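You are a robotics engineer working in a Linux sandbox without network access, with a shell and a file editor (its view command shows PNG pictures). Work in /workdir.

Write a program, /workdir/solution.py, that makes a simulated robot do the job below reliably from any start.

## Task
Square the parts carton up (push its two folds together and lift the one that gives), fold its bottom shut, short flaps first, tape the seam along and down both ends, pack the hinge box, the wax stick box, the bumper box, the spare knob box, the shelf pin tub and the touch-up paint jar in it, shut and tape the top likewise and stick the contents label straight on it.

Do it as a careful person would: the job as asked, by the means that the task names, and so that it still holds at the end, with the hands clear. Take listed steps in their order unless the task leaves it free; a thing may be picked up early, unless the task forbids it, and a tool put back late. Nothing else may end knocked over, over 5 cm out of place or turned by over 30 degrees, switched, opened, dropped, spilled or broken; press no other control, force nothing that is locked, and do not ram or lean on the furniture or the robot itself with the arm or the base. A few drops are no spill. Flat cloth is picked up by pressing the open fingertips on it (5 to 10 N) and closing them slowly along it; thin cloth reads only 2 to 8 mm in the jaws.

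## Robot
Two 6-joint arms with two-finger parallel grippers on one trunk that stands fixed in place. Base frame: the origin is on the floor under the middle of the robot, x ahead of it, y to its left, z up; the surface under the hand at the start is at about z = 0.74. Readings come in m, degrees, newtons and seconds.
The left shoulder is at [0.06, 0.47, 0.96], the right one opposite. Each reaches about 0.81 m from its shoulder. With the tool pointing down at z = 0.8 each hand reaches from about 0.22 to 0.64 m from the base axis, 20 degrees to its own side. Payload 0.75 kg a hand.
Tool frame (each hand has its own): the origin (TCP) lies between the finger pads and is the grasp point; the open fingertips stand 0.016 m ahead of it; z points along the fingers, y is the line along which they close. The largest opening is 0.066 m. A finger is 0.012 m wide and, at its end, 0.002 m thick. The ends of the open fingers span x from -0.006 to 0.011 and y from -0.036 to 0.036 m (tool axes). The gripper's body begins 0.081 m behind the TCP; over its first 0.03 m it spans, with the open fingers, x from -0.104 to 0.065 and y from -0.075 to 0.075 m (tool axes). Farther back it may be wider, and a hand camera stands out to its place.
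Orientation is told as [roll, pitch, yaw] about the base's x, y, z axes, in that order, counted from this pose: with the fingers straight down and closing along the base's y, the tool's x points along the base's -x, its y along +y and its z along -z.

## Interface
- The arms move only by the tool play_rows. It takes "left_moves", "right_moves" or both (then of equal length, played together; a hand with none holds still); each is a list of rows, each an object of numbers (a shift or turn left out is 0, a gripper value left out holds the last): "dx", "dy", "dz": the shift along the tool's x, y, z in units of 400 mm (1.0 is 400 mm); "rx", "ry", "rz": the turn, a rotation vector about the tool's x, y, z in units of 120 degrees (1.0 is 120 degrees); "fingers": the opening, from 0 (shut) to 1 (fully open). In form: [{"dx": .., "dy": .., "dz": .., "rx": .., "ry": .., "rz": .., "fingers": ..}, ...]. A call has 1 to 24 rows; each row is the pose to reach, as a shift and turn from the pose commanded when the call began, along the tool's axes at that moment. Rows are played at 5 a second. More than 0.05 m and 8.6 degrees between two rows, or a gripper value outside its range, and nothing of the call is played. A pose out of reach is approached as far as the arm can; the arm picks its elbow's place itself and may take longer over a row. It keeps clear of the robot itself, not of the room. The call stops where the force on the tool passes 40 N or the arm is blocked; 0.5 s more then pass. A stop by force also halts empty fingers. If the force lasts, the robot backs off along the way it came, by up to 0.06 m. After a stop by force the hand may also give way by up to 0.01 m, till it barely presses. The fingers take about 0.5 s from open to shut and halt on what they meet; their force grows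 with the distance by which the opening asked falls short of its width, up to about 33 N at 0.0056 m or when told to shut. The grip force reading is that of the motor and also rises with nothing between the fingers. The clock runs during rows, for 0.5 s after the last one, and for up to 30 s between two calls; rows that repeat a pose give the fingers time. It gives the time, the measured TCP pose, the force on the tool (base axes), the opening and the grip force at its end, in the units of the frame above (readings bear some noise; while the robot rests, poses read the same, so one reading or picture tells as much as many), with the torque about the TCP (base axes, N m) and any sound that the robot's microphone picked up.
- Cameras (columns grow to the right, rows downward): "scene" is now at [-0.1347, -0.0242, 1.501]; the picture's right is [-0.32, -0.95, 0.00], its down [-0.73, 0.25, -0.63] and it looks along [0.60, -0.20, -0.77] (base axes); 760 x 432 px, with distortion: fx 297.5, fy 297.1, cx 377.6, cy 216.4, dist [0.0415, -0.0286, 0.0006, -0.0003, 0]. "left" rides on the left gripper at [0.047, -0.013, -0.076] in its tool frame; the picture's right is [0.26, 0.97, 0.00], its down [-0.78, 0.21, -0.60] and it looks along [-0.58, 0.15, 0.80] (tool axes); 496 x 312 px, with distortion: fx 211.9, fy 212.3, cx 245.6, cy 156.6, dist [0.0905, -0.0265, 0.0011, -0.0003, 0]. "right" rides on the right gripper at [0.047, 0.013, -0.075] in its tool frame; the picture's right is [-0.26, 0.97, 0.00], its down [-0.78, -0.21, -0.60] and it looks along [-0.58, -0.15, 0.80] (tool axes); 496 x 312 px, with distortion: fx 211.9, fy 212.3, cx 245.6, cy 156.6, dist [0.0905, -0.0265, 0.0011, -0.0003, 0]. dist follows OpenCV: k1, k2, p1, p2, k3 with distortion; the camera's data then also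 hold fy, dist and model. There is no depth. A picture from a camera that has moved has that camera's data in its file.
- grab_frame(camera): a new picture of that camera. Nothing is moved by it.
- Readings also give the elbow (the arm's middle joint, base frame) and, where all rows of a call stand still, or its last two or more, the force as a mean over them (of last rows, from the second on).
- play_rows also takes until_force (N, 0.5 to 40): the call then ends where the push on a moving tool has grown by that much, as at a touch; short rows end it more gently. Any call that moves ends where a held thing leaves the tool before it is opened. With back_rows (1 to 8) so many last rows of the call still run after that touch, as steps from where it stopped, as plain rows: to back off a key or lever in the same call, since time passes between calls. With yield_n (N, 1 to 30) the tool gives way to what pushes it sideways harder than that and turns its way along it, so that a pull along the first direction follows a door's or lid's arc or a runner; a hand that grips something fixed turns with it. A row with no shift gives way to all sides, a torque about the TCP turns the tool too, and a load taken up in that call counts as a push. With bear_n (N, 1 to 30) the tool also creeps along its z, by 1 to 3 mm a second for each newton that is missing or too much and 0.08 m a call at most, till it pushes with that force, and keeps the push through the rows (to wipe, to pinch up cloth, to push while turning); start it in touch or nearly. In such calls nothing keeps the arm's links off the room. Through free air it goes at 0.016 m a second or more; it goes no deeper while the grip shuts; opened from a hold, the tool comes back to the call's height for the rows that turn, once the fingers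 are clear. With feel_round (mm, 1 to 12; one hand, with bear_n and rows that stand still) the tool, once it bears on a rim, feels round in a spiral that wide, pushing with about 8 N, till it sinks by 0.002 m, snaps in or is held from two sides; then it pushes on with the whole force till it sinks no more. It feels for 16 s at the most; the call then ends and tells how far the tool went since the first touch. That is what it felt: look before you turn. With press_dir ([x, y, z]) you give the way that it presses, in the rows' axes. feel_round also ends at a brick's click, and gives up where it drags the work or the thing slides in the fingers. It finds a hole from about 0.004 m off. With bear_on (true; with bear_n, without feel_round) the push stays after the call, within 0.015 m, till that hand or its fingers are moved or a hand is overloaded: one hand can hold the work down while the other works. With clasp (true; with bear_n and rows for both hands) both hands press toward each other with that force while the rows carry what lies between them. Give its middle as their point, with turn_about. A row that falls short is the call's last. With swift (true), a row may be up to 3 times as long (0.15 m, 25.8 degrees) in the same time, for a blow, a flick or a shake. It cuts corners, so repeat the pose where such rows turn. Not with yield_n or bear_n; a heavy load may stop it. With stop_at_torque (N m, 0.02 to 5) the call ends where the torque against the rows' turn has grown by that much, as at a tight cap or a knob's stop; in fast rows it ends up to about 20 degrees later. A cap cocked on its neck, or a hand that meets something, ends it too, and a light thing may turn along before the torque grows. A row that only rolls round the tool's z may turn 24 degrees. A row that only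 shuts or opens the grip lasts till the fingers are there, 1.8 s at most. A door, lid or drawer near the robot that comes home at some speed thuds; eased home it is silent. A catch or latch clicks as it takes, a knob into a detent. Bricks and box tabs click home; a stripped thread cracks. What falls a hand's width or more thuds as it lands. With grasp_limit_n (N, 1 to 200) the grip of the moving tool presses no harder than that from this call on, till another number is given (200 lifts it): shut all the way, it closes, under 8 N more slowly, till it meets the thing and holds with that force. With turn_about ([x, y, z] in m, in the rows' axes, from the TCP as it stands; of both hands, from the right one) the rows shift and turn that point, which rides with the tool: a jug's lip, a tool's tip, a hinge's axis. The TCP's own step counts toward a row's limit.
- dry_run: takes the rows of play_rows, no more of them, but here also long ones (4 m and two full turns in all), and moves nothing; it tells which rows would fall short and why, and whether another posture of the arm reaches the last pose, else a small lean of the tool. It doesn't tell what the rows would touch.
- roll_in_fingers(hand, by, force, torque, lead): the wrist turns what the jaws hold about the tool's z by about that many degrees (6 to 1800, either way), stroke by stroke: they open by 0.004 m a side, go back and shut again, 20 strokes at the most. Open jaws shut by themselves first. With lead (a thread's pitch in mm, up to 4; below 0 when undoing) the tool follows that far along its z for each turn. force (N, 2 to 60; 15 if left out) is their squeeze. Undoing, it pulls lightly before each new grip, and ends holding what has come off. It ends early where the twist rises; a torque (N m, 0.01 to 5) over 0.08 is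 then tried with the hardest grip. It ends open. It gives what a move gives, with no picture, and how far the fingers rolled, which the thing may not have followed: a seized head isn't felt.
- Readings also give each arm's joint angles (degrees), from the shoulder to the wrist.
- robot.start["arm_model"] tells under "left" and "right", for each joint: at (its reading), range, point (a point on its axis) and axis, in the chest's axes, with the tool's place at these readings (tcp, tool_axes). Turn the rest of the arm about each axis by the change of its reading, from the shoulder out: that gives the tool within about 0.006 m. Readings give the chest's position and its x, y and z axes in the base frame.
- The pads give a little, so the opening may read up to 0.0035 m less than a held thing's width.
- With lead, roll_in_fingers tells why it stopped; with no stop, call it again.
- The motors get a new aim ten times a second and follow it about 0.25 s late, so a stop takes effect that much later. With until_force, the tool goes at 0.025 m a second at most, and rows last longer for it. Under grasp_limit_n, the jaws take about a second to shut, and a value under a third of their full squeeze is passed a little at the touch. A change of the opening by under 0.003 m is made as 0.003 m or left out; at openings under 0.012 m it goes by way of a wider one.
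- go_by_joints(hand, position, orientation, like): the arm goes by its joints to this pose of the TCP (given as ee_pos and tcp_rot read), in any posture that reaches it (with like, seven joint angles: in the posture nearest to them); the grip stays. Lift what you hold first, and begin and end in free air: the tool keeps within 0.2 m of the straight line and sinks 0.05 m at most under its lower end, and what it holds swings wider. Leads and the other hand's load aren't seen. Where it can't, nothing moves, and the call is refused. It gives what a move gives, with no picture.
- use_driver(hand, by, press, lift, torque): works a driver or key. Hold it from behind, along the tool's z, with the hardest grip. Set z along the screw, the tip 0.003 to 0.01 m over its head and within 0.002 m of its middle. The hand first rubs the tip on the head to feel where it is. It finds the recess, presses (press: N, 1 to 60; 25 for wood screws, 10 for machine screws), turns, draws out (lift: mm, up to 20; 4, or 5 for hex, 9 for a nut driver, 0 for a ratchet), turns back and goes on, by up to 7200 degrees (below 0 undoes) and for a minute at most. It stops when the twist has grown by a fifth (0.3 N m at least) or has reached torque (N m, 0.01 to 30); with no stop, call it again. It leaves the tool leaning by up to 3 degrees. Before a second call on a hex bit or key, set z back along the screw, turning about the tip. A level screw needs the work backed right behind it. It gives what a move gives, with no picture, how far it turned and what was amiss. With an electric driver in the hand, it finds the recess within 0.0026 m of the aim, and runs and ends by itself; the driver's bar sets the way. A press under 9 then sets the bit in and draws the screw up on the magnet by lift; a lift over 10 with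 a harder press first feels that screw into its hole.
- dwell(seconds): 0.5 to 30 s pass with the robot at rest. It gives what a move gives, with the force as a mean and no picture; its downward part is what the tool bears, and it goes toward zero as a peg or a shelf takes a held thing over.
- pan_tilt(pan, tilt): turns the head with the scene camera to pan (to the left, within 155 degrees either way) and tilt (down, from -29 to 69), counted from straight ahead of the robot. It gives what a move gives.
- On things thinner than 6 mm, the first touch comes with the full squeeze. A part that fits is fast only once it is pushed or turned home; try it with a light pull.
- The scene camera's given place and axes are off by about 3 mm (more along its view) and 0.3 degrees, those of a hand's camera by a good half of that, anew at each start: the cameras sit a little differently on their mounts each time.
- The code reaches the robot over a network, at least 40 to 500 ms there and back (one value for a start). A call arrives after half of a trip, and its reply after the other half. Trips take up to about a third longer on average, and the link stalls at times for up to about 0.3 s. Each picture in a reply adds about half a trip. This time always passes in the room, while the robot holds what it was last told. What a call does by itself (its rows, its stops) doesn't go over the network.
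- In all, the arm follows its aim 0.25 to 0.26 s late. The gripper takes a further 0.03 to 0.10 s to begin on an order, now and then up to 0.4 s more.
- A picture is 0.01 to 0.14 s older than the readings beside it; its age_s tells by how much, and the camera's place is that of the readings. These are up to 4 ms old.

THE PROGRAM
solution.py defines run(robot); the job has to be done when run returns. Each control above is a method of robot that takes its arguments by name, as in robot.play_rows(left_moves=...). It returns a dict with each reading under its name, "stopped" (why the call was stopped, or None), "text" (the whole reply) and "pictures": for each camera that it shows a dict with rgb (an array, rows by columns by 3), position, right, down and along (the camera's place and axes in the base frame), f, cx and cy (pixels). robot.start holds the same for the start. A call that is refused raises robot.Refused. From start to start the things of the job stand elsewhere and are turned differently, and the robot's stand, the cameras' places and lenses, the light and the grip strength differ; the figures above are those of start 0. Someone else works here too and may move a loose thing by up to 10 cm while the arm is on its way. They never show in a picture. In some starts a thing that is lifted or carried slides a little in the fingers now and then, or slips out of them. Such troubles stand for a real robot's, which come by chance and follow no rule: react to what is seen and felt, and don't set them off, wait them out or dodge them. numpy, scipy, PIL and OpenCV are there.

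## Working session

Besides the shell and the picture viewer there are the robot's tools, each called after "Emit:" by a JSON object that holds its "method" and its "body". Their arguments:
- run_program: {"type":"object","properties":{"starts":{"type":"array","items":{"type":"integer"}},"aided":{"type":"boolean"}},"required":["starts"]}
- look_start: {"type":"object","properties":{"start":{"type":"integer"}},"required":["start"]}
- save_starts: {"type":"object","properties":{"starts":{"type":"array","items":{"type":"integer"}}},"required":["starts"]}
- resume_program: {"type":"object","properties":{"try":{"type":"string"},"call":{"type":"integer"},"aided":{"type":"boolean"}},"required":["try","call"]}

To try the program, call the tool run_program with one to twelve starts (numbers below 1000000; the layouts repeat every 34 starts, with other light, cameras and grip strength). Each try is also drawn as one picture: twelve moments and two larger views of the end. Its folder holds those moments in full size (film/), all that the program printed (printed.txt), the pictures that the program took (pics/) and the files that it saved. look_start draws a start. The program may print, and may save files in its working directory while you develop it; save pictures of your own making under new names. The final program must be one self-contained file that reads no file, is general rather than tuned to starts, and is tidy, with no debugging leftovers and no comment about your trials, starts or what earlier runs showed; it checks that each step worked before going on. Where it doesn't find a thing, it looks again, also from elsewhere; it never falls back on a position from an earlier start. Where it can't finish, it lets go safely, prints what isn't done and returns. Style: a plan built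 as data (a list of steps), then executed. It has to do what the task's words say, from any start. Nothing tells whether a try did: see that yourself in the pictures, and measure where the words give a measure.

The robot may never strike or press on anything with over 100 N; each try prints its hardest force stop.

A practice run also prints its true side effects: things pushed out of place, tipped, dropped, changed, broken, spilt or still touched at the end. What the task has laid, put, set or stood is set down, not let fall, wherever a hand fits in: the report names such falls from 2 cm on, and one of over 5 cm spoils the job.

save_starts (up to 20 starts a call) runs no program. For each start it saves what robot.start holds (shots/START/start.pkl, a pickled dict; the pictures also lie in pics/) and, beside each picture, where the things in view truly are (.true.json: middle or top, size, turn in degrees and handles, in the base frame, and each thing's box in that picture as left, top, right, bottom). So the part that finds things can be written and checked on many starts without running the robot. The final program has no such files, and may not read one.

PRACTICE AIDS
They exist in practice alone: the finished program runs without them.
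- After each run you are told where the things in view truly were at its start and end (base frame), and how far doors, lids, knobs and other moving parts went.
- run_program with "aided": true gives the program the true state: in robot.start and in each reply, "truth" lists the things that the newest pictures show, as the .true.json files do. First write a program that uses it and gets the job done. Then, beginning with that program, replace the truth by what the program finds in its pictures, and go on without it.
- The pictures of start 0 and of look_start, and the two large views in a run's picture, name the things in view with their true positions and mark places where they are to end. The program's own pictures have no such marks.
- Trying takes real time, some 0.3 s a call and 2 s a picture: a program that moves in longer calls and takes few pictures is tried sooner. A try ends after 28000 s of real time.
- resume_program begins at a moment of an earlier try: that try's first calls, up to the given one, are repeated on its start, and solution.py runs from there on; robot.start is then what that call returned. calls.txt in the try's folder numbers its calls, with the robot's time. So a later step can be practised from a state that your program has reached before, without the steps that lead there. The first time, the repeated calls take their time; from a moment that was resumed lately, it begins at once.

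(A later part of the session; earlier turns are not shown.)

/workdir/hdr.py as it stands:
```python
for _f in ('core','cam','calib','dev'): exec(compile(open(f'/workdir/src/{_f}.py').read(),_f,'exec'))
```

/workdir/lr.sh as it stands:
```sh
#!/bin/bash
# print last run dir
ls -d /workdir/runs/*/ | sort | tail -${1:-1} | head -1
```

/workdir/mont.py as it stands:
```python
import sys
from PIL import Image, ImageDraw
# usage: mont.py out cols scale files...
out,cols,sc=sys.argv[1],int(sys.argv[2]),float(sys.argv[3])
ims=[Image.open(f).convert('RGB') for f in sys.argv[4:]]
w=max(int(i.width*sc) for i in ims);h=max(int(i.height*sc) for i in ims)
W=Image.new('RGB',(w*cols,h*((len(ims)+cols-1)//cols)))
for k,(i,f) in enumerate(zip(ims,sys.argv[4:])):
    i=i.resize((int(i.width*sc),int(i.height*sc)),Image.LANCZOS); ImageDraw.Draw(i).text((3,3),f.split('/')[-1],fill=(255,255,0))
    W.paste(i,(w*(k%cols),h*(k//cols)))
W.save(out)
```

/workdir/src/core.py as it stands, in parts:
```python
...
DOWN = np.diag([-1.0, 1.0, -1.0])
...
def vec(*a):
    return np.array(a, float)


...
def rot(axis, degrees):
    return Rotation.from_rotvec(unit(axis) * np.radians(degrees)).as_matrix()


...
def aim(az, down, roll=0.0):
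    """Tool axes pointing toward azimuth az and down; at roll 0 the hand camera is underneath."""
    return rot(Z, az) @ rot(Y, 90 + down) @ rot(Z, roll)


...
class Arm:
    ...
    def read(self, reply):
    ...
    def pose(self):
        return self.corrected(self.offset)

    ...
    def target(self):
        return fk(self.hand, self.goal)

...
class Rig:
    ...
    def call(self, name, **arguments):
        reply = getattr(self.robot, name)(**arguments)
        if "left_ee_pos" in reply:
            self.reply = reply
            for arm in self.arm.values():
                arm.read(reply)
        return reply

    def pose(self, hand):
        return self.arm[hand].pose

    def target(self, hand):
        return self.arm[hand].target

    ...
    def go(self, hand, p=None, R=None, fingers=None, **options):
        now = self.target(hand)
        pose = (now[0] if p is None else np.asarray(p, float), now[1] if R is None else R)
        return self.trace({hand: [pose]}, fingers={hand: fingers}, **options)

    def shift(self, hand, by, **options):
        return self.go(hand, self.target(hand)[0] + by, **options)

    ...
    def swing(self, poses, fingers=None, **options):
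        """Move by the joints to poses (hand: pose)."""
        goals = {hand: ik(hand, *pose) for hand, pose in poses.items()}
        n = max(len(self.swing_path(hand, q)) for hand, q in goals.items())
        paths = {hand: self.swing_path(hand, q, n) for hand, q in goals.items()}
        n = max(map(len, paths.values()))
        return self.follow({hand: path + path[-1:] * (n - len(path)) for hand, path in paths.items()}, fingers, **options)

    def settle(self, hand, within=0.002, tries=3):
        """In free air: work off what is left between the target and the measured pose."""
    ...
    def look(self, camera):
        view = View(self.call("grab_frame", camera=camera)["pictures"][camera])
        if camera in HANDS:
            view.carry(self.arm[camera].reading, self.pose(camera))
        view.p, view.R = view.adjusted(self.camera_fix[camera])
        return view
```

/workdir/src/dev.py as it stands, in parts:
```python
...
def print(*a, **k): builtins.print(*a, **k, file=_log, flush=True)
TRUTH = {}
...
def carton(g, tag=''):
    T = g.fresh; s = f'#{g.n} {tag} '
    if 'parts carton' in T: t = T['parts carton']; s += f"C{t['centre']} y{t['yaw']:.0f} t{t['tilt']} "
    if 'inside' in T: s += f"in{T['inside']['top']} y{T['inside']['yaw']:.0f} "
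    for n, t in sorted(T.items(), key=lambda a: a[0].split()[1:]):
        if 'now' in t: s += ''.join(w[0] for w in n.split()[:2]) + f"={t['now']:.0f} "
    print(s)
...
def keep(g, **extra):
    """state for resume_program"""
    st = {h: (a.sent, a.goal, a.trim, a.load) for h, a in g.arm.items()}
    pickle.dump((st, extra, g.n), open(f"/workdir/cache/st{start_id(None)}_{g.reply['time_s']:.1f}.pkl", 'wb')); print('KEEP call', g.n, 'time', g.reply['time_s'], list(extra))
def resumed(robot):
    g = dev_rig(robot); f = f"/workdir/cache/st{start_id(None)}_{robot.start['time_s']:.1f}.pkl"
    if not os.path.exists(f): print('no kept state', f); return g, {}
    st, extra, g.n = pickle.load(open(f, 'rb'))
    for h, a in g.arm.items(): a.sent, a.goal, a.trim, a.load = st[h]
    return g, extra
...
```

View /tmp/a.png

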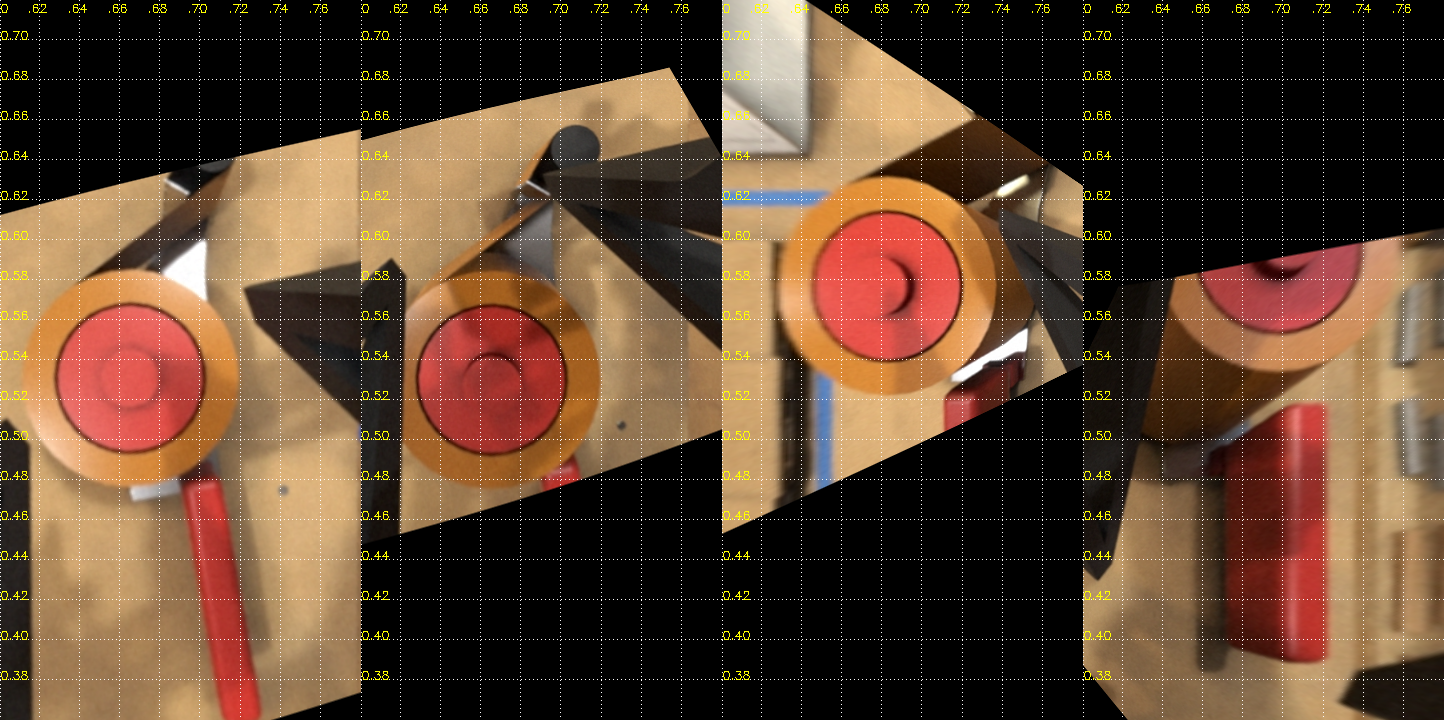

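```bash
cd /workdir
cat >> src/dev.py <<'E'
ROLLER = vec(0.2376, -0.0348, 0)
def gun_axes(s, lean):
    c, sn = np.cos(np.radians(lean)), np.sin(np.radians(lean))
    ex = -(c * Z + sn * s); ey = -(c * s - sn * Z)
    return np.column_stack([ex, ey, np.cross(ex, ey)])
def gun_tool(grip, roller, s, lean):
    G = gun_axes(s, lean); return roller + G @ (grip[0] - ROLLER), G @ grip[1]
def gun_state(g, grip, tag=''):
    p, R = g.pose('right'); G = R @ grip[1].T; o = p - G @ grip[0]; t = g.fresh.get('red tape gun')
    s = f"#{g.n} {tag} roller{(o + G @ ROLLER).round(3)} e{((p - g.target('right')[0]) * 1000).round(0)} dq{np.degrees(g.arm['right'].q - g.arm['right'].goal).round(1)} F{g.arm['right'].force.round(0)} o{g.arm['right'].opening}"
    if t: s += f" slip h{(G.T @ (t['handles'][0] - o) * 1000).round(0)} c{((G.T @ (t['centre'] - o) - [.0934, .017, 0]) * 1000).round(0)}"
    print(s)
def dev_take_gun(g, beta, at=0.05, depth=0.006):
    h = 'right'; grip = (vec(at, 0, -depth), aim(0, 90 - beta))
    for k in range(2):
        t = TRUTH['red tape gun']; G = rot(Z, t['yaw']); P = t['handles'][0] + G @ grip[0]; R = G @ grip[1]
        g.swing({h: (P - 0.09 * R[:, 2] + 0.02 * Z, R)}, {h: 0.75}); g.look(h); print(TRUTH['red tape gun'])
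    g.settle(h); g.go(h, P - 0.03 * R[:, 2]); g.settle(h); g.go(h, P, step=0.015); print('grip', g.grip(h, 0)); gun_state(g, grip)
    return grip, (P, R)
E
cat hdr.py - > solution.py <<'E'
def run(robot):
    g,_=resumed(robot); L,Rr='left','right'
    g.swing({Rr:(vec(0.3,-0.55,1.0),DOWN)}); g.look('scene')
    grip,home=dev_take_gun(g,30)
    g.shift(Rr,0.12*Z,step=0.015); gun_state(g,grip,'lifted'); g.call('dwell',seconds=2); gun_state(g,grip); g.look('scene')
    s=-X
    g.swing({Rr:gun_tool(grip,vec(0.56,-0.24,0.85),s,20)}); gun_state(g,grip,'over'); g.look('scene'); g.look(Rr); g.call('dwell',seconds=0.5); gun_state(g,grip)
    keep(g,grip=grip,home=home)
    g.settle(Rr)
    for z in (0.79,0.775,0.768,0.763,0.758):
        g.go(Rr,*gun_tool(grip,vec(0.56,-0.24,z),s,20),step=0.01); gun_state(g,grip,z)
    g.look('scene'); g.look(Rr)
    for x in (0.52,0.48,0.44,0.40):
        g.go(Rr,*gun_tool(grip,vec(x,-0.24,0.758),s,20),step=0.008); gun_state(g,grip,x); carton(g)
    g.look(Rr); g.look('scene'); g.call('dwell',seconds=0.5); keep(g,grip=grip,home=home)
    for z in (0.78,0.81,0.85):
        g.go(Rr,*gun_tool(grip,vec(0.40,-0.24,z),s,20),step=0.008); gun_state(g,grip,z); carton(g)
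    g.look(Rr); g.look('scene'); print(list(TRUTH))
E
python3 mock.py 2>&1 | tail -3
```

```text
mock ok
```

Emit:
{"method": "resume_program", "body": {"try": "009_start0", "call": 85, "aided": true}}

```text
start 0: the program ran to its end; ended at 200 s after 38 calls; force stops 0; side effects: none; picture: runs/015_start0/film.png
truly, at the start (base frame, m): hinge box middle [0.308, 0.049, 0.76], turned 97.0 degrees; parts carton inside top [0.425, -0.26, 0.828], turned -90.0 degrees; wax stick box middle [0.345, -0.045, 0.751], turned -89.0 degrees; bumper box middle [0.424, 0.112, 0.75], turned 159.0 degrees; spare knob box middle [0.42, -0.045, 0.76], turned -89.0 degrees; shelf pin tub middle [0.502, 0.003, 0.757], turned 146.0 degrees; touch-up paint jar middle [0.414, 0.019, 0.761], turned -159.0 degrees; contents label middle [0.59, 0.005, 0.815], turned -90.0 degrees; parts carton front bottom flap middle [0.376, -0.26, 0.742], turned to 0.0 degrees (shut 90.0, open 0.0); parts carton left bottom flap middle [0.38, -0.225, 0.749], turned to 0.0 degrees (shut 90.0, open 0.0); parts carton back bottom flap middle [0.376, -0.43, 0.752], turned to 0.0 degrees (shut 90.0, open 0.0); parts carton left wall middle [0.47, -0.225, 0.749], turned to 2.0 degrees (shut 90.0, open 0.0); parts carton back wall middle [0.47, -0.43, 0.752], turned to 178.0 degrees (shut 90.0, open 0.0); parts carton left top flap middle [0.56, -0.225, 0.749], turned to 0.0 degrees (shut 90.0, open 0.0); parts carton front top flap middle [0.564, -0.26, 0.742], turned to 0.0 degrees (shut 90.0, open 0.0); parts carton back top flap middle [0.564, -0.43, 0.752], turned to 0.0 degrees (shut 90.0, open 0.0)
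truly, at the end (base frame, m): parts carton middle [0.47, -0.26, 0.742], turned -90.0 degrees; hinge box middle [0.359, 0.058, 0.76], turned 95.0 degrees; parts carton inside top [0.425, -0.26, 0.828], turned -90.0 degrees; wax stick box middle [0.393, 0.407, 0.751], turned 1.0 degrees; bumper box middle [0.358, 0.311, 0.75], turned -179.0 degrees; spare knob box middle [0.355, 0.499, 0.76], turned 0.0 degrees; shelf pin tub middle [0.456, 0.499, 0.757], turned -165.0 degrees; touch-up paint jar middle [0.446, 0.31, 0.761], turned -106.0 degrees; contents label middle [0.59, 0.005, 0.815], turned -90.0 degrees; parts carton left bottom flap middle [0.38, -0.225, 0.749], turned to 0.0 degrees (shut 90.0, open 0.0); green light lead middle [0.396, 0.22, 0.743]; parts carton front bottom flap middle [0.376, -0.26, 0.742], turned to 0.0 degrees (shut 90.0, open 0.0); parts carton left wall middle [0.47, -0.225, 0.749], turned to 2.0 degrees (shut 90.0, open 0.0); green plug middle [0.506, 0.172, 0.747], turned -90.0 degrees; parts carton back bottom flap middle [0.376, -0.43, 0.752], turned to 0.0 degrees (shut 90.0, open 0.0); green plug middle [0.506, 0.268, 0.747], turned -90.0 degrees
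truly, parts that move: parts carton front bottom flap turns from 90 (shut) to 0 (open) degrees: 0 at the start, 0 to 0 on the way, 0 at the end; parts carton left bottom flap turns from 90 (shut) to 0 (open) degrees: 0 at the start, 0 to 0 on the way, 0 at the end; parts carton back bottom flap turns from 90 (shut) to 0 (open) degrees: 0 at the start, 0 to 0 on the way, 0 at the end; parts carton left wall turns from 90 (shut) to 0 (open) degrees: 2 at the start, 2 to 2 on the way, 2 at the end; parts carton back wall turns from 90 (shut) to 0 (open) degrees: 178 at the start, 178 to 178 on the way, 178 at the end; parts carton left top flap turns from 90 (shut) to 0 (open) degrees: 0 at the start, 0 to 0 on the way, 0 at the end; parts carton front top flap turns from 90 (shut) to 0 (open) degrees: 0 at the start, 0 to 0 on the way, 0 at the end; parts carton back top flap turns from 90 (shut) to 0 (open) degrees: 0 at the start, 0 to 0 on the way, 0 at the end
```

```bash
cd /workdir && cat > sh.sh <<'E'
#!/bin/bash
# sh.sh N cols scale : log + montage of last N pics
cd /workdir; d=$(./lr.sh); cut -c1-${W:-200} $d/log.txt; [ -n "$1" ] && python3 mont.py /tmp/a.png ${2:-3} ${3:-0.7} $(ls $d/pics/*.png | tail -$1)
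E
chmod +x sh.sh; ./sh.sh 9 3 0.7
```

```text
{'name': 'red tape gun', 'centre': [0.494, -0.681, 0.769], 'size': [0.307, 0.125, 0.058], 'yaw': 10.0, 'tilt': 0, 'foot_top_z': [0.74, 0.798], 'handles': [[0.405, -0.714, 0.769]]}
{'name': 'red tape gun', 'centre': [0.494, -0.681, 0.769], 'size': [0.307, 0.125, 0.058], 'yaw': 10.0, 'tilt': 0, 'foot_top_z': [0.74, 0.798], 'handles': [[0.405, -0.714, 0.769]]}
grip 0.0215
#96  roller[ 0.643 -0.706  0.767] e[-2.  1. -1.] dq[ 0.  -0.1  0.3 -0.5 -0.1  0.5] F[-2.  0.  0.] o0.0215 slip h[1. 2. 1.] c[2. 1. 1.]
   >> 97 ['stopped in row 8 (right hand): the held thing left the tool; the commanded pose is now the measured one']
#97 lifted roller[ 0.646 -0.708  0.883] e[ 0. -0. -0.] dq[0. 0. 0. 0. 0. 0.] F[-0. -0. -1.] o0.0 slip h[ -20.  -13. -114.] c[ -21.  -14. -114.]
#98  roller[ 0.646 -0.708  0.883] e[0. 0. 0.] dq[ 0.  0. -0.  0. -0.  0.] F[ 1.  1. -1.] o0.0 slip h[ -21.  -13. -114.] c[ -21.  -14. -114.]
#100 over roller[ 0.559 -0.245  0.844] e[-0. -1. -6.] dq[ 0.1  0.1  0.3 -0.9 -0.5  0.1] F[-0.  0. -3.] o0.0
#103  roller[ 0.56  -0.245  0.845] e[ 0. -1. -5.] dq[ 0.1  0.1  0.3 -0.9 -0.5  0.1] F[ 0. -0. -1.] o0.0
KEEP call 103 time 177.2 ['grip', 'home']
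#105 0.79 roller[ 0.563 -0.242  0.792] e[ 2. -0.  2.] dq[ 0.1 -0.1 -0.6 -0.7 -0.2  0.6] F[-3.  0. -1.] o0.0
#106 0.775 roller[ 0.563 -0.241  0.777] e[ 1. -0.  2.] dq[ 0.1 -0.3 -0.1 -0.3 -0.3 -0. ] F[ 1.  1. -1.] o0.0
#107 0.768 roller[ 0.561 -0.243  0.77 ] e[-0. -1.  1.] dq[-0.  -0.4  0.1 -0.5 -0.3  0.1] F[-2. -1. -2.] o0.0
#108 0.763 roller[ 0.561 -0.242  0.766] e[-0. -1.  2.] dq[-0.  -0.5  0.2 -0.4 -0.3  0. ] F[-7. -1. -2.] o0.0
#109 0.758 roller[ 0.564 -0.242  0.761] e[ 1. -1.  2.] dq[-0.  -0.3 -0.1 -0.3 -0.4 -0. ] F[ 1.  0. -0.] o0.0
#112 0.52 roller[ 0.522 -0.241  0.757] e[ 1.  1. -1.] dq[ 0.2  0.1 -0.3 -0.4 -0.3  0.1] F[-0.  1. -2.] o0.0
#112  C[0.47, -0.26, 0.742] y-90 t0 in[0.425, -0.26, 0.828] y-90 lb=0 fb=0 lt=0 ft=0 bt=0 lw=2 bw=178 
#113 0.48 roller[ 0.482 -0.243  0.756] e[ 2. -1. -2.] dq[-0.   0.2 -0.1 -0.2 -0.5 -0.2] F[ 2.  0. -1.] o0.0
#113  C[0.47, -0.26, 0.742] y-90 t0 in[0.425, -0.26, 0.828] y-90 lb=0 fb=0 bb=0 lt=0 ft=0 lw=2 bw=178 
#114 0.44 roller[ 0.443 -0.242  0.757] e[ 1. -1. -1.] dq[ 0.   0.   0.1  0.1 -0.5 -0.7] F[ 1.  0. -1.] o0.0
#114  C[0.47, -0.26, 0.742] y-90 t0 in[0.425, -0.26, 0.828] y-90 lb=0 fb=0 bb=0 lt=0 ft=0 lw=2 bw=178 
#115 0.4 roller[ 0.403 -0.242  0.758] e[ 2. -0. -1.] dq[ 0.   0.  -0.1 -0.  -0.5 -0.4] F[3. 1. 0.] o0.0
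#115  C[0.47, -0.26, 0.742] y-90 t0 in[0.425, -0.26, 0.828] y-90 lb=0 fb=0 bb=0 lt=0 ft=0 lw=2 
KEEP call 118 time 194.9 ['grip', 'home']
#119 0.78 roller[ 0.399 -0.242  0.777] e[-1. -1. -3.] dq[ 0.   0.1  0.3 -0.2 -0.4 -0.3] F[-3. -1. -1.] o0.0
#119  C[0.47, -0.26, 0.742] y-90 t0 in[0.425, -0.26, 0.828] y-90 lb=0 fb=0 bb=0 lt=0 lw=2 bw=178 
#120 0.81 roller[ 0.401 -0.242  0.808] e[ 0. -1. -2.] dq[-0.   0.1  0.  -0.3 -0.3 -0.2] F[-3. -1. -1.] o0.0
#120  C[0.47, -0.26, 0.742] y-90 t0 in[0.425, -0.26, 0.828] y-90 lb=0 fb=0 bb=0 lt=0 lw=2 
#121 0.85 roller[ 0.4   -0.241  0.847] e[ 0.  1. -3.] dq[ 0.4  0.1  0.2 -0.2 -0.7 -0. ] F[ 0. -2. -1.] o0.0
#121  C[0.47, -0.26, 0.742] y-90 t0 in[0.425, -0.26, 0.828] y-90 lb=0 fb=0 bb=0 lw=2 
['parts carton', 'hinge box', 'inside', 'wax stick box', 'bumper box', 'spare knob box', 'shelf pin tub', 'touch-up paint jar', 'contents label', 'back bottom flap', 'back wall', 'green light lead', '
```

View /tmp/a.png

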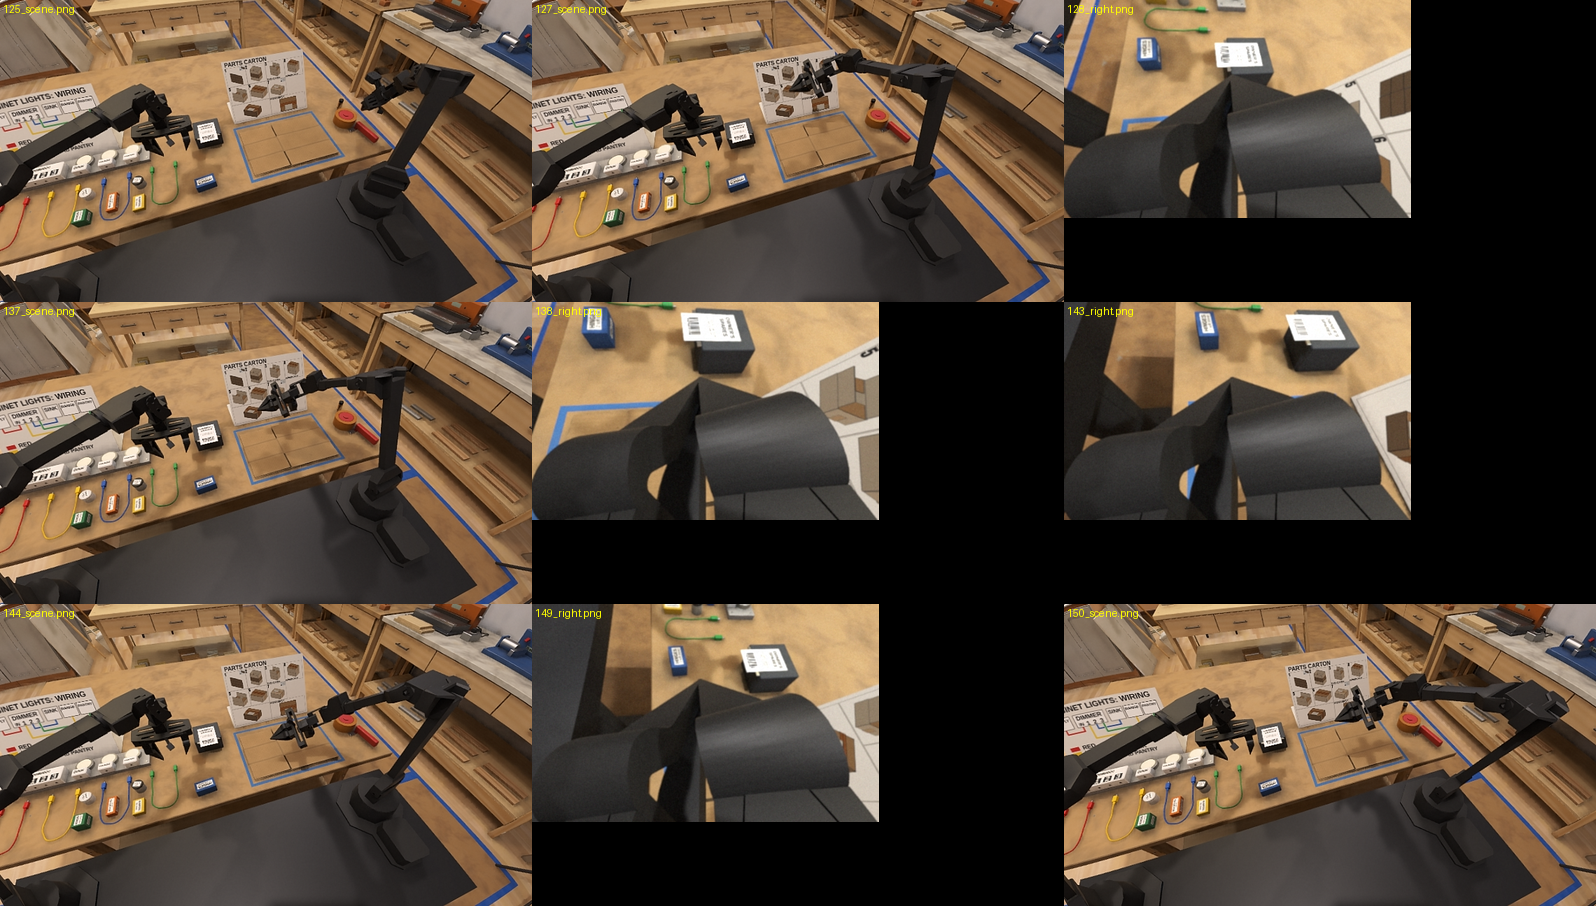

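```bash
cd /workdir && cat hdr.py - > solution.py <<'E'
def run(robot):
    g,_=resumed(robot); L,Rr='left','right'
    g.swing({Rr:(vec(0.3,-0.55,1.0),DOWN)}); g.call('pan_tilt',pan=-45,tilt=45); g.look('scene')
    for beta,at,depth in ((30,0.05,0.006),(0,0.06,0.006),(55,0.06,0.004)):
        grip,home=dev_take_gun(g,beta,at,depth); print('BETA',beta,g.reply['right_grip_force'])
        for k in range(5):
            g.shift(Rr,0.008*Z,step=0.008); gun_state(g,grip,k); print('     ',TRUTH['red tape gun']['tilt'],g.reply['right_grip_force'],g.reply['right_ft_torque'])
        g.call('dwell',seconds=2); gun_state(g,grip); g.look(Rr); g.look('scene')
        g.go(Rr,home[0],step=0.008); g.grip(Rr,0.75); g.shift(Rr,-0.08*home[1][:,2]+0.02*Z); g.look(Rr)
E
```

```text
(no output)
```

Emit:
{"method": "resume_program", "body": {"try": "009_start0", "call": 85, "aided": true}}

```text
start 0: the program ran to its end; ended at 232 s after 66 calls; force stops 0; side effects: none; picture: runs/016_start0/film.png
truly, at the start (base frame, m): hinge box middle [0.308, 0.049, 0.76], turned 97.0 degrees; parts carton inside top [0.425, -0.26, 0.828], turned -90.0 degrees; wax stick box middle [0.345, -0.045, 0.751], turned -89.0 degrees; bumper box middle [0.424, 0.112, 0.75], turned 159.0 degrees; spare knob box middle [0.42, -0.045, 0.76], turned -89.0 degrees; shelf pin tub middle [0.502, 0.003, 0.757], turned 146.0 degrees; touch-up paint jar middle [0.414, 0.019, 0.761], turned -159.0 degrees; contents label middle [0.59, 0.005, 0.815], turned -90.0 degrees; parts carton front bottom flap middle [0.376, -0.26, 0.742], turned to 0.0 degrees (shut 90.0, open 0.0); parts carton left bottom flap middle [0.38, -0.225, 0.749], turned to 0.0 degrees (shut 90.0, open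 0.0); parts carton back bottom flap middle [0.376, -0.43, 0.752], turned to 0.0 degrees (shut 90.0, open 0.0); parts carton left wall middle [0.47, -0.225, 0.749], turned to 2.0 degrees (shut 90.0, open 0.0); parts carton back wall middle [0.47, -0.43, 0.752], turned to 178.0 degrees (shut 90.0, open 0.0); parts carton left top flap middle [0.56, -0.225, 0.749], turned to 0.0 degrees (shut 90.0, open 0.0); parts carton front top flap middle [0.564, -0.26, 0.742], turned to 0.0 degrees (shut 90.0, open 0.0); parts carton back top flap middle [0.564, -0.43, 0.752], turned to 0.0 degrees (shut 90.0, open 0.0)
truly, at the end (base frame, m): parts carton middle [0.47, -0.26, 0.742], turned -90.0 degrees; hinge box middle [0.359, 0.058, 0.76], turned 95.0 degrees; parts carton inside top [0.425, -0.26, 0.828], turned -90.0 degrees; wax stick box middle [0.393, 0.407, 0.751], turned 1.0 degrees; bumper box middle [0.358, 0.311, 0.75], turned -179.0 degrees; spare knob box middle [0.355, 0.499, 0.76], turned 0.0 degrees; shelf pin tub middle [0.456, 0.499, 0.757], turned -165.0 degrees; touch-up paint jar middle [0.446, 0.31, 0.761], turned -106.0 degrees; contents label middle [0.59, 0.005, 0.815], turned -90.0 degrees; red tape gun middle [0.509, -0.672, 0.769], turned 15.0 degrees; parts carton right wall middle [0.47, -0.465, 0.745], turned to 2.0 degrees (shut 90.0, open 0.0); parts carton back bottom flap middle [0.376, -0.43, 0.752], turned to 0.0 degrees (shut 90.0, open 0.0); green light lead middle [0.396, 0.22, 0.743]; parts carton back wall middle [0.47, -0.43, 0.752], turned to 178.0 degrees (shut 90.0, open 0.0); parts carton right top flap middle [0.56, -0.465, 0.745], turned to -0.0 degrees (shut 90.0, open 0.0); green plug middle [0.506, 0.172, 0.747], turned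 -90.0 degrees
truly, parts that move: parts carton front bottom flap turns from 90 (shut) to 0 (open) degrees: 0 at the start, 0 to 0 on the way, 0 at the end; parts carton left bottom flap turns from 90 (shut) to 0 (open) degrees: 0 at the start, 0 to 0 on the way, 0 at the end; parts carton back bottom flap turns from 90 (shut) to 0 (open) degrees: 0 at the start, 0 to 0 on the way, 0 at the end; parts carton left wall turns from 90 (shut) to 0 (open) degrees: 2 at the start, 2 to 2 on the way, 2 at the end; parts carton back wall turns from 90 (shut) to 0 (open) degrees: 178 at the start, 178 to 178 on the way, 178 at the end; parts carton left top flap turns from 90 (shut) to 0 (open) degrees: 0 at the start, 0 to 0 on the way, 0 at the end; parts carton front top flap turns from 90 (shut) to 0 (open) degrees: 0 at the start, 0 to 0 on the way, 0 at the end; parts carton back top flap turns from 90 (shut) to 0 (open) degrees: 0 at the start, 0 to 0 on the way, 0 at the end
```

```bash
cd /workdir && ./sh.sh | grep -v "^{"; d=$(./lr.sh); python3 mont.py /tmp/a.png 3 0.7 $(ls $d/pics/*.png | tail -15 | awk 'NR%5==3') $(ls $d/pics/*.png | tail -15 | awk 'NR%5==4')
```

```text
grip 0.0218
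#98  roller[ 0.645 -0.707  0.767] e[ 0. -0. -2.] dq[ 0.1  0.3 -0.1  0.2 -0.3 -0.2] F[ 5. -4.  0.] o0.0218 slip h[-1.  1.  2.] c[-0.  1.  2.]
BETA 30 32.8
#99 0 roller[ 0.644 -0.705  0.767] e[-1.  1. -7.] dq[ 0.1  1.  -0.2 -0.2 -0.2 -0.2] F[ 4. -4. -6.] o0.0218 slip h[-1.  1.  2.] c[-0.  2.  2.]
      1 32.9 [-0.07, 0.21, 0.09]
#100 1 roller[ 0.643 -0.706  0.773] e[-2.  2. -9.] dq[ 0.1  1.2 -0.2 -0.4 -0.2  0.4] F[ 1. -1. -8.] o0.0218 slip h[-0.  1.  3.] c[-0.  2.  1.]
      3 33.3 [-0.37, -0.23, -0.24]
#101 2 roller[ 0.643 -0.704  0.782] e[-2.  2. -9.] dq[ 0.1  1.2 -0.1  0.  -0.3 -0.4] F[ 6. -4. -7.] o0.0218 slip h[2. 0. 6.] c[ 1.  1. -2.]
      5 33.6 [-0.05, 0.11, 0.05]
#102 3 roller[ 0.643 -0.705  0.788] e[-3.  2. -9.] dq[ 0.1  1.2 -0.  -0.3 -0.3 -0. ] F[ 5. -5. -6.] o0.0218 slip h[1. 0. 7.] c[ 1.  1. -1.]
      5 32.5 [0.02, 0.38, 0.2]
#103 4 roller[ 0.642 -0.705  0.795] e[ -3.   2. -10.] dq[ 0.   1.2  0.1 -0.1 -0.2  0. ] F[ 3. -3. -7.] o0.0218 slip h[1. 1. 7.] c[ 1.  2. -1.]
      6 32.6 [0.04, 0.26, 0.05]
#104  roller[ 0.642 -0.704  0.795] e[ -3.   2. -10.] dq[ 0.1  1.2  0.1 -0.4 -0.2  0.1] F[ 3. -3. -7.] o0.0218 slip h[1. 1. 6.] c[ 1.  2. -1.]
grip 0.0218
#117  roller[ 0.643 -0.706  0.77 ] e[-1.  0. -1.] dq[-0.2 -0.3  0.7  0.5 -0.8 -0.4] F[-4.  2. -0.] o0.0218 slip h[1. 0. 1.] c[1. 2. 0.]
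BETA 0 32.8
#118 0 roller[ 0.642 -0.705  0.769] e[-2.  1. -7.] dq[-0.   0.7  0.3  0.2 -0.5  0.1] F[ 6. -3. -5.] o0.0218 slip h[1. 0. 0.] c[1. 1. 1.]
      1 33.2 [0.04, 0.43, -0.02]
#119 1 roller[ 0.641 -0.704  0.771] e[ -3.   2. -12.] dq[-0.   1.3  0.2  0.1 -0.5 -0. ] F[ 7. -3. -8.] o0.0218 slip h[1. 1. 1.] c[ 1.  1. -0.]
      2 33.2 [0.0, 0.47, -0.01]
#120 2 roller[ 0.642 -0.704  0.782] e[ -2.   2. -10.] dq[-0.   1.1  0.3  0.4 -0.8 -0.4] F[ 9. -5. -5.] o0.0218 slip h[2. 0. 4.] c[ 2.  1. -2.]
      4 32.7 [0.03, 0.44, -0.05]
#121 3 roller[ 0.642 -0.703  0.789] e[ -3.   2. -11.] dq[-0.1  1.2  0.3  0.4 -0.6 -0.6] F[ 6. -2. -7.] o0.0218 slip h[2. 0. 6.] c[ 3.  1. -4.]
      7 32.9 [-0.01, 0.45, 0.04]
#122 4 roller[ 0.641 -0.705  0.798] e[-3.  2. -9.] dq[-0.1  0.9  0.3  0.2 -0.4 -0.1] F[-1. -0. -6.] o0.0218 slip h[4. 1. 9.] c[ 3.  1. -6.]
      10 32.3 [-0.3, 0.06, 0.05]
#123  roller[ 0.642 -0.704  0.799] e[-2.  2. -9.] dq[-0.1  0.9  0.3  0.3 -0.4 -0.2] F[-0. -1. -7.] o0.0218 slip h[4. 1. 9.] c[ 3.  1. -6.]
grip 0.0226
#139  roller[ 0.646 -0.703  0.768] e[ 0.  1. -0.] dq[ 0.2 -0.   0.1  0.4 -0.2 -0.6] F[-2.  4. -0.] o0.0226 slip h[16. -3.  0.] c[15.  5.  1.]
BETA 55 32.5
#140 0 roller[ 0.644 -0.7    0.769] e[-2.  3. -7.] dq[ 0.1  0.8  0.2  0.5  0.  -0.8] F[ 2. -2. -7.] o0.0226 slip h[17. -3.  0.] c[15.  5.  1.]
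      1 33.3 [-0.03, -0.04, 0.13]
#141 1 roller[ 0.644 -0.7    0.774] e[-2.  3. -9.] dq[ 0.2  1.1 -0.   0.2 -0.3 -0.8] F[ 4. -4. -8.] o0.0226 slip h[16. -3.  2.] c[15.  5.  0.]
      3 32.9 [-0.13, 0.17, 0.12]
#142 2 roller[ 0.644 -0.7    0.781] e[-3.  3. -9.] dq[ 0.   1.2 -0.  -0.2 -0.1 -0.3] F[ 3. -3. -8.] o0.0226 slip h[17. -3.  3.] c[16.  4. -1.]
      4 33.5 [-0.07, 0.16, 0.12]
#143 3 roller[ 0.645 -0.702  0.79 ] e[-2.  1. -8.] dq[-0.   1.2 -0.3 -0.2 -0.1 -0.3] F[ 2. -2. -9.] o0.0226 slip h[17. -3.  3.] c[16.  4. -1.]
      4 33.2 [-0.05, 0.13, 0.22]
#144 4 roller[ 0.644 -0.702  0.8  ] e[-2.  1. -7.] dq[-0.1  0.9 -0.2 -0.4 -0.1 -0.3] F[  6.  -6. -10.] o0.0226 slip h[17. -3.  3.] c[16.  4. -1.]
      4 32.9 [-0.09, 0.22, 0.16]
#145  roller[ 0.644 -0.702  0.8  ] e[-2.  1. -7.] dq[-0.1  0.9 -0.1 -0.4 -0.2 -0.3] F[ 3. -2. -9.] o0.0226 slip h[17. -4.  3.] c[15.  4. -1.]
```

View /tmp/a.png

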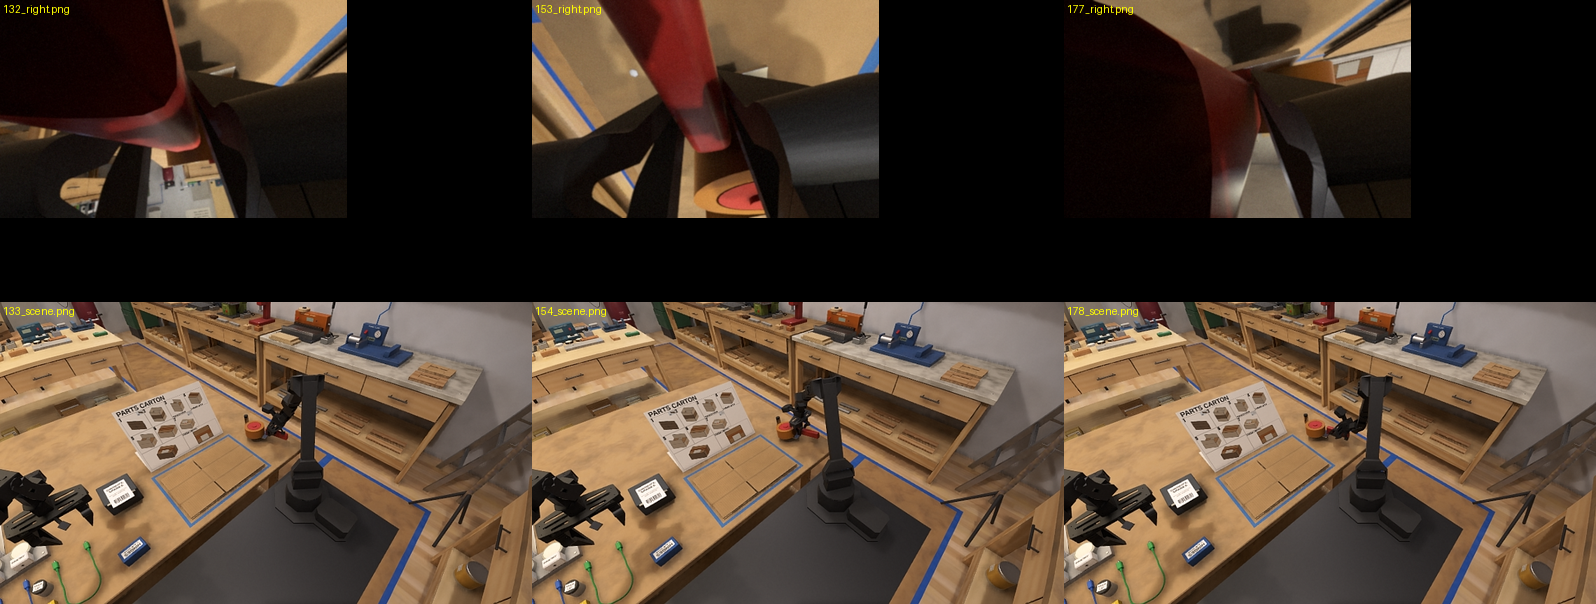

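```bash
cd /workdir && python3 - <<'E'
s=open('src/dev.py').read()
s=s.replace('''c{((G.T @ (t['centre'] - o) - [.0934, .017, 0]) * 1000).round(0)}"''','''c{((G.T @ (t['centre'] - o) - [.0934, .017, 0]) * 1000).round(0)} tilt {t['tilt']} vs {np.degrees(np.arccos(G[2,2])):.1f}"''')
s=s.replace("{h: 0.75}); g.look(h); print(TRUTH['red tape gun'])","{h: 0.62}); g.look(h)")
s=s.replace("gun_state(g, grip)\n    return","gun_state(g, grip)\n    g.arm[h].load = (5.5, grip[1].T @ (vec(0.11, 0.01, 0) - grip[0]))\n    return")
s=s.replace("P - 0.09 * R[:, 2] + 0.02 * Z, R","P + 0.08 * Z, R").replace("P - 0.03 * R[:, 2]); g.settle","P + 0.04 * Z); g.settle")
open('src/dev.py','w').write(s)
E
cat hdr.py - > solution.py <<'E'
def run(robot):
    g,_=resumed(robot); L,Rr='left','right'
    g.swing({Rr:(vec(0.3,-0.55,1.0),DOWN)}); g.call('pan_tilt',pan=-45,tilt=45); g.look('scene')
    for beta,at,depth in ((45,0.06,0.012),(55,0.055,0.010),(62,0.055,0.006),(75,0.016,0.004),(30,0.06,0.012)):
        try:
            grip,home=dev_take_gun(g,beta,at,depth); print('BETA',beta,g.reply['right_grip_force'])
            for k in (0.02,0.03):
                g.shift(Rr,k*Z,step=0.015); gun_state(g,grip,k)
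            g.call('dwell',seconds=2); gun_state(g,grip)
            g.shift(Rr,0.03*Z,step=0.03);g.shift(Rr,-0.03*Z,step=0.03); gun_state(g,grip,'jolt')
            g.go(Rr,home[0],step=0.01); g.arm[Rr].load=NO_LOAD; g.grip(Rr,0.62); g.shift(Rr,0.08*Z); g.look(Rr)
        except Trouble as e: print(e)
E
```

```text
(no output)
```

Emit:
{"method": "resume_program", "body": {"try": "009_start0", "call": 85, "aided": true}}

```text
start 0: the program ran to its end; ended at 271 s after 91 calls; force stops 1, the hardest at 44 N; side effects: none; picture: runs/017_start0/film.png
truly, at the start (base frame, m): hinge box middle [0.308, 0.049, 0.76], turned 97.0 degrees; parts carton inside top [0.425, -0.26, 0.828], turned -90.0 degrees; wax stick box middle [0.345, -0.045, 0.751], turned -89.0 degrees; bumper box middle [0.424, 0.112, 0.75], turned 159.0 degrees; spare knob box middle [0.42, -0.045, 0.76], turned -89.0 degrees; shelf pin tub middle [0.502, 0.003, 0.757], turned 146.0 degrees; touch-up paint jar middle [0.414, 0.019, 0.761], turned -159.0 degrees; contents label middle [0.59, 0.005, 0.815], turned -90.0 degrees; parts carton front bottom flap middle [0.376, -0.26, 0.742], turned to 0.0 degrees (shut 90.0, open 0.0); parts carton left bottom flap middle [0.38, -0.225, 0.749], turned to 0.0 degrees (shut 90.0, open 0.0); parts carton back bottom flap middle [0.376, -0.43, 0.752], turned to 0.0 degrees (shut 90.0, open 0.0); parts carton left wall middle [0.47, -0.225, 0.749], turned to 2.0 degrees (shut 90.0, open 0.0); parts carton back wall middle [0.47, -0.43, 0.752], turned to 178.0 degrees (shut 90.0, open 0.0); parts carton left top flap middle [0.56, -0.225, 0.749], turned to 0.0 degrees (shut 90.0, open 0.0); parts carton front top flap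 middle [0.564, -0.26, 0.742], turned to 0.0 degrees (shut 90.0, open 0.0); parts carton back top flap middle [0.564, -0.43, 0.752], turned to 0.0 degrees (shut 90.0, open 0.0)
truly, at the end (base frame, m): parts carton middle [0.47, -0.26, 0.742], turned -90.0 degrees; hinge box middle [0.359, 0.058, 0.76], turned 95.0 degrees; parts carton inside top [0.425, -0.26, 0.828], turned -90.0 degrees; wax stick box middle [0.393, 0.407, 0.751], turned 1.0 degrees; bumper box middle [0.358, 0.311, 0.75], turned -179.0 degrees; spare knob box middle [0.355, 0.499, 0.76], turned 0.0 degrees; shelf pin tub middle [0.456, 0.499, 0.757], turned -165.0 degrees; touch-up paint jar middle [0.446, 0.31, 0.761], turned -106.0 degrees; contents label middle [0.59, 0.005, 0.815], turned -90.0 degrees; red tape gun middle [0.514, -0.7, 0.769], turned 7.0 degrees; parts carton right wall middle [0.47, -0.465, 0.745], turned to 2.0 degrees (shut 90.0, open 0.0); parts carton right top flap middle [0.56, -0.465, 0.745], turned to -0.0 degrees (shut 90.0, open 0.0); green light lead middle [0.396, 0.22, 0.743]; parts carton back wall middle [0.47, -0.43, 0.752], turned to 178.0 degrees (shut 90.0, open 0.0); parts carton back top flap middle [0.564, -0.43, 0.752], turned to 0.0 degrees (shut 90.0, open 0.0); parts carton back bottom flap middle [0.376, -0.43, 0.752], turned to 0.0 degrees (shut 90.0, open 0.0)
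truly, parts that move: parts carton front bottom flap turns from 90 (shut) to 0 (open) degrees: 0 at the start, 0 to 0 on the way, 0 at the end; parts carton left bottom flap turns from 90 (shut) to 0 (open) degrees: 0 at the start, 0 to 0 on the way, 0 at the end; parts carton back bottom flap turns from 90 (shut) to 0 (open) degrees: 0 at the start, 0 to 0 on the way, 0 at the end; parts carton left wall turns from 90 (shut) to 0 (open) degrees: 2 at the start, 2 to 2 on the way, 2 at the end; parts carton back wall turns from 90 (shut) to 0 (open) degrees: 178 at the start, 178 to 178 on the way, 178 at the end; parts carton left top flap turns from 90 (shut) to 0 (open) degrees: 0 at the start, 0 to 0 on the way, 0 at the end; parts carton front top flap turns from 90 (shut) to 0 (open) degrees: 0 at the start, 0 to 0 on the way, 0 at the end; parts carton back top flap turns from 90 (shut) to 0 (open) degrees: 0 at the start, 0 to 0 on the way, 0 at the end
```

```bash
cd /workdir && ./sh.sh | sed 's/ dq\[[^]]*\]//; s/ F\[[^]]*\]//'
```

```text
grip 0.0218
#98  roller[ 0.65  -0.713  0.784] e[ 5. -5. 12.] o0.0218 slip h[  1.   1. -16.] c[-0.  2. -8.] tilt 6 vs 1.2
BETA 45 32.7
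#99 0.02 roller[ 0.647 -0.707  0.789] e[ 2. -0. -1.] o0.0218 slip h[  1.  -0. -17.] c[ 1.  1. -8.] tilt 6 vs 0.3
#100 0.03 roller[ 0.646 -0.708  0.819] e[1. 0. 0.] o0.0218 slip h[  2.   0. -17.] c[ 0.  1. -8.] tilt 5 vs 0.3
#101  roller[ 0.646 -0.708  0.82 ] e[1. 0. 1.] o0.0218 slip h[  1.   0. -16.] c[ 1.  1. -8.] tilt 5 vs 0.2
#103 jolt roller[ 0.647 -0.709  0.829] e[ 2. -2.  7.] o0.0218 slip h[  1.  -0. -17.] c[ 1.  1. -8.] tilt 6 vs 1.1
grip 0.0218
#115  roller[ 0.658 -0.727  0.806] e[10. -9. 27.] o0.0218 slip h[  1.   1. -30.] c[  1.   2. -24.] tilt 6 vs 3.1
BETA 55 32.6
#116 0.02 roller[ 0.653 -0.721  0.802] e[ 5. -4.  8.] o0.0218 slip h[  2.   1. -31.] c[  2.   1. -25.] tilt 5 vs 1.7
#117 0.03 roller[ 0.651 -0.718  0.818] e[ 2. -1. -2.] o0.0218 slip h[  1.   1. -31.] c[  2.   1. -26.] tilt 4 vs 0.3
#118  roller[ 0.651 -0.718  0.818] e[ 2. -1. -1.] o0.0218 slip h[  1.   1. -32.] c[  1.   1. -26.] tilt 4 vs 0.2
#120 jolt roller[ 0.651 -0.718  0.826] e[ 2. -2.  4.] o0.0218 slip h[  2.   0. -31.] c[  2.   1. -26.] tilt 4 vs 0.7
grip 0.0226
#132  roller[ 0.652 -0.739  0.77 ] e[-1.  0.  0.] o0.0226 slip h[ 1. -4. -4.] c[-1.  4.  2.] tilt 4 vs 0.5
BETA 62 33.4
#133 0.02 roller[ 0.653 -0.738  0.786] e[ 1.  1. -4.] o0.0226 slip h[ 2. -4. -4.] c[0. 3. 3.] tilt 4 vs 0.3
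#134 0.03 roller[ 0.654 -0.739  0.818] e[ 2.  1. -3.] o0.0226 slip h[ 1. -5. -4.] c[-1.  4.  2.] tilt 4 vs 0.6
#135  roller[ 0.654 -0.739  0.818] e[ 2.  1. -2.] o0.0226 slip h[ 1. -5. -3.] c[-1.  4.  2.] tilt 4 vs 0.6
#137 jolt roller[ 0.652 -0.737  0.824] e[-0.  1.  3.] o0.0226 slip h[ 1. -4. -4.] c[-1.  3.  3.] tilt 4 vs 0.7
   >> 148 ['stopped in row 5 (right hand): the force on the tool passed its limit at 44 N (the readings are from after the stop); the commanded pose is now the me']
grip 0.0222
#149  roller[ 0.658 -0.728  0.794] e[0. 0. 0.] o0.0222 slip h[ -0.   0. -19.] c[ -1.   4. -23.] tilt 0 vs 2.9
BETA 75 33.1
#150 0.02 roller[ 0.659 -0.724  0.815] e[1. 2. 0.] o0.0218 slip h[ -1.   1. -17.] c[ -2.   1. -28.] tilt 5 vs 2.0
#151 0.03 roller[ 0.659 -0.724  0.845] e[1. 2. 0.] o0.0218 slip h[ -2.   0. -14.] c[ -5.   1. -38.] tilt 13 vs 2.1
#152  roller[ 0.659 -0.724  0.845] e[1. 2. 0.] o0.0218 slip h[ -1.   1. -14.] c[ -5.   1. -38.] tilt 13 vs 2.0
#154 jolt roller[ 0.66  -0.725  0.857] e[ 2.  2. 10.] o0.0218 slip h[ -2.   0. -12.] c[ -6.   1. -42.] tilt 16 vs 2.5
grip 0.0218
#167  roller[ 0.664 -0.735  0.78 ] e[ 6. -5.  7.] o0.0218 slip h[-0. -2. -6.] c[-0.  2. -7.] tilt 0 vs 1.4
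BETA 30 33.0
#168 0.02 roller[ 0.661 -0.732  0.787] e[ 3. -3. -3.] o0.0218 slip h[ 1.  1. -5.] c[ 1.  0. -9.] tilt 2 vs 0.4
#169 0.03 roller[ 0.662 -0.734  0.821] e[ 4. -5.  0.] o0.0218 slip h[ 1.  1. -5.] c[ 1.  1. -8.] tilt 2 vs 0.9
#170  roller[ 0.661 -0.734  0.821] e[ 3. -5.  0.] o0.0218 slip h[ 1.  0. -5.] c[ 1.  0. -8.] tilt 2 vs 0.9
#172 jolt roller[ 0.661 -0.732  0.829] e[ 3. -2.  8.] o0.0218 slip h[ 1.  0. -5.] c[ 2.  1. -8.] tilt 2 vs 0.8
```

```bash
cd /workdir
cat hdr.py - > solution.py <<'E'
def run(robot):
    g,_=resumed(robot); L,Rr='left','right'
    g.swing({Rr:(vec(0.3,-0.55,1.0),DOWN)}); g.call('pan_tilt',pan=-28,tilt=50); g.look('scene')
    grip,home=dev_take_gun(g,31,0.06,0.005)
    for k in range(4): g.shift(Rr,0.03*Z,step=0.015); gun_state(g,grip,'lifted')
    if g.arm[Rr].opening<0.01: return
    g.look('scene')
    s=-X
    g.swing({Rr:gun_tool(grip,vec(0.56,-0.24,0.85),s,20)}); gun_state(g,grip,'over'); g.look('scene'); g.look(Rr); g.call('dwell',seconds=0.5); gun_state(g,grip)
    keep(g,grip=grip,home=home)
    g.settle(Rr)
    for z in (0.79,0.775,0.768,0.763,0.758):
        g.go(Rr,*gun_tool(grip,vec(0.56,-0.24,z),s,20),step=0.01); gun_state(g,grip,z)
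    g.look('scene')
    for x in (0.52,0.48,0.44,0.40):
        g.go(Rr,*gun_tool(grip,vec(x,-0.24,0.758),s,20),step=0.008); gun_state(g,grip,x); carton(g)
    g.look('scene'); g.call('dwell',seconds=0.5); keep(g,grip=grip,home=home)
    for z in (0.78,0.81,0.85):
        g.go(Rr,*gun_tool(grip,vec(0.40,-0.24,z),s,20),step=0.008); gun_state(g,grip,z); carton(g)
    g.look('scene'); print(list(TRUTH))
E
```

```text
(no output)
```

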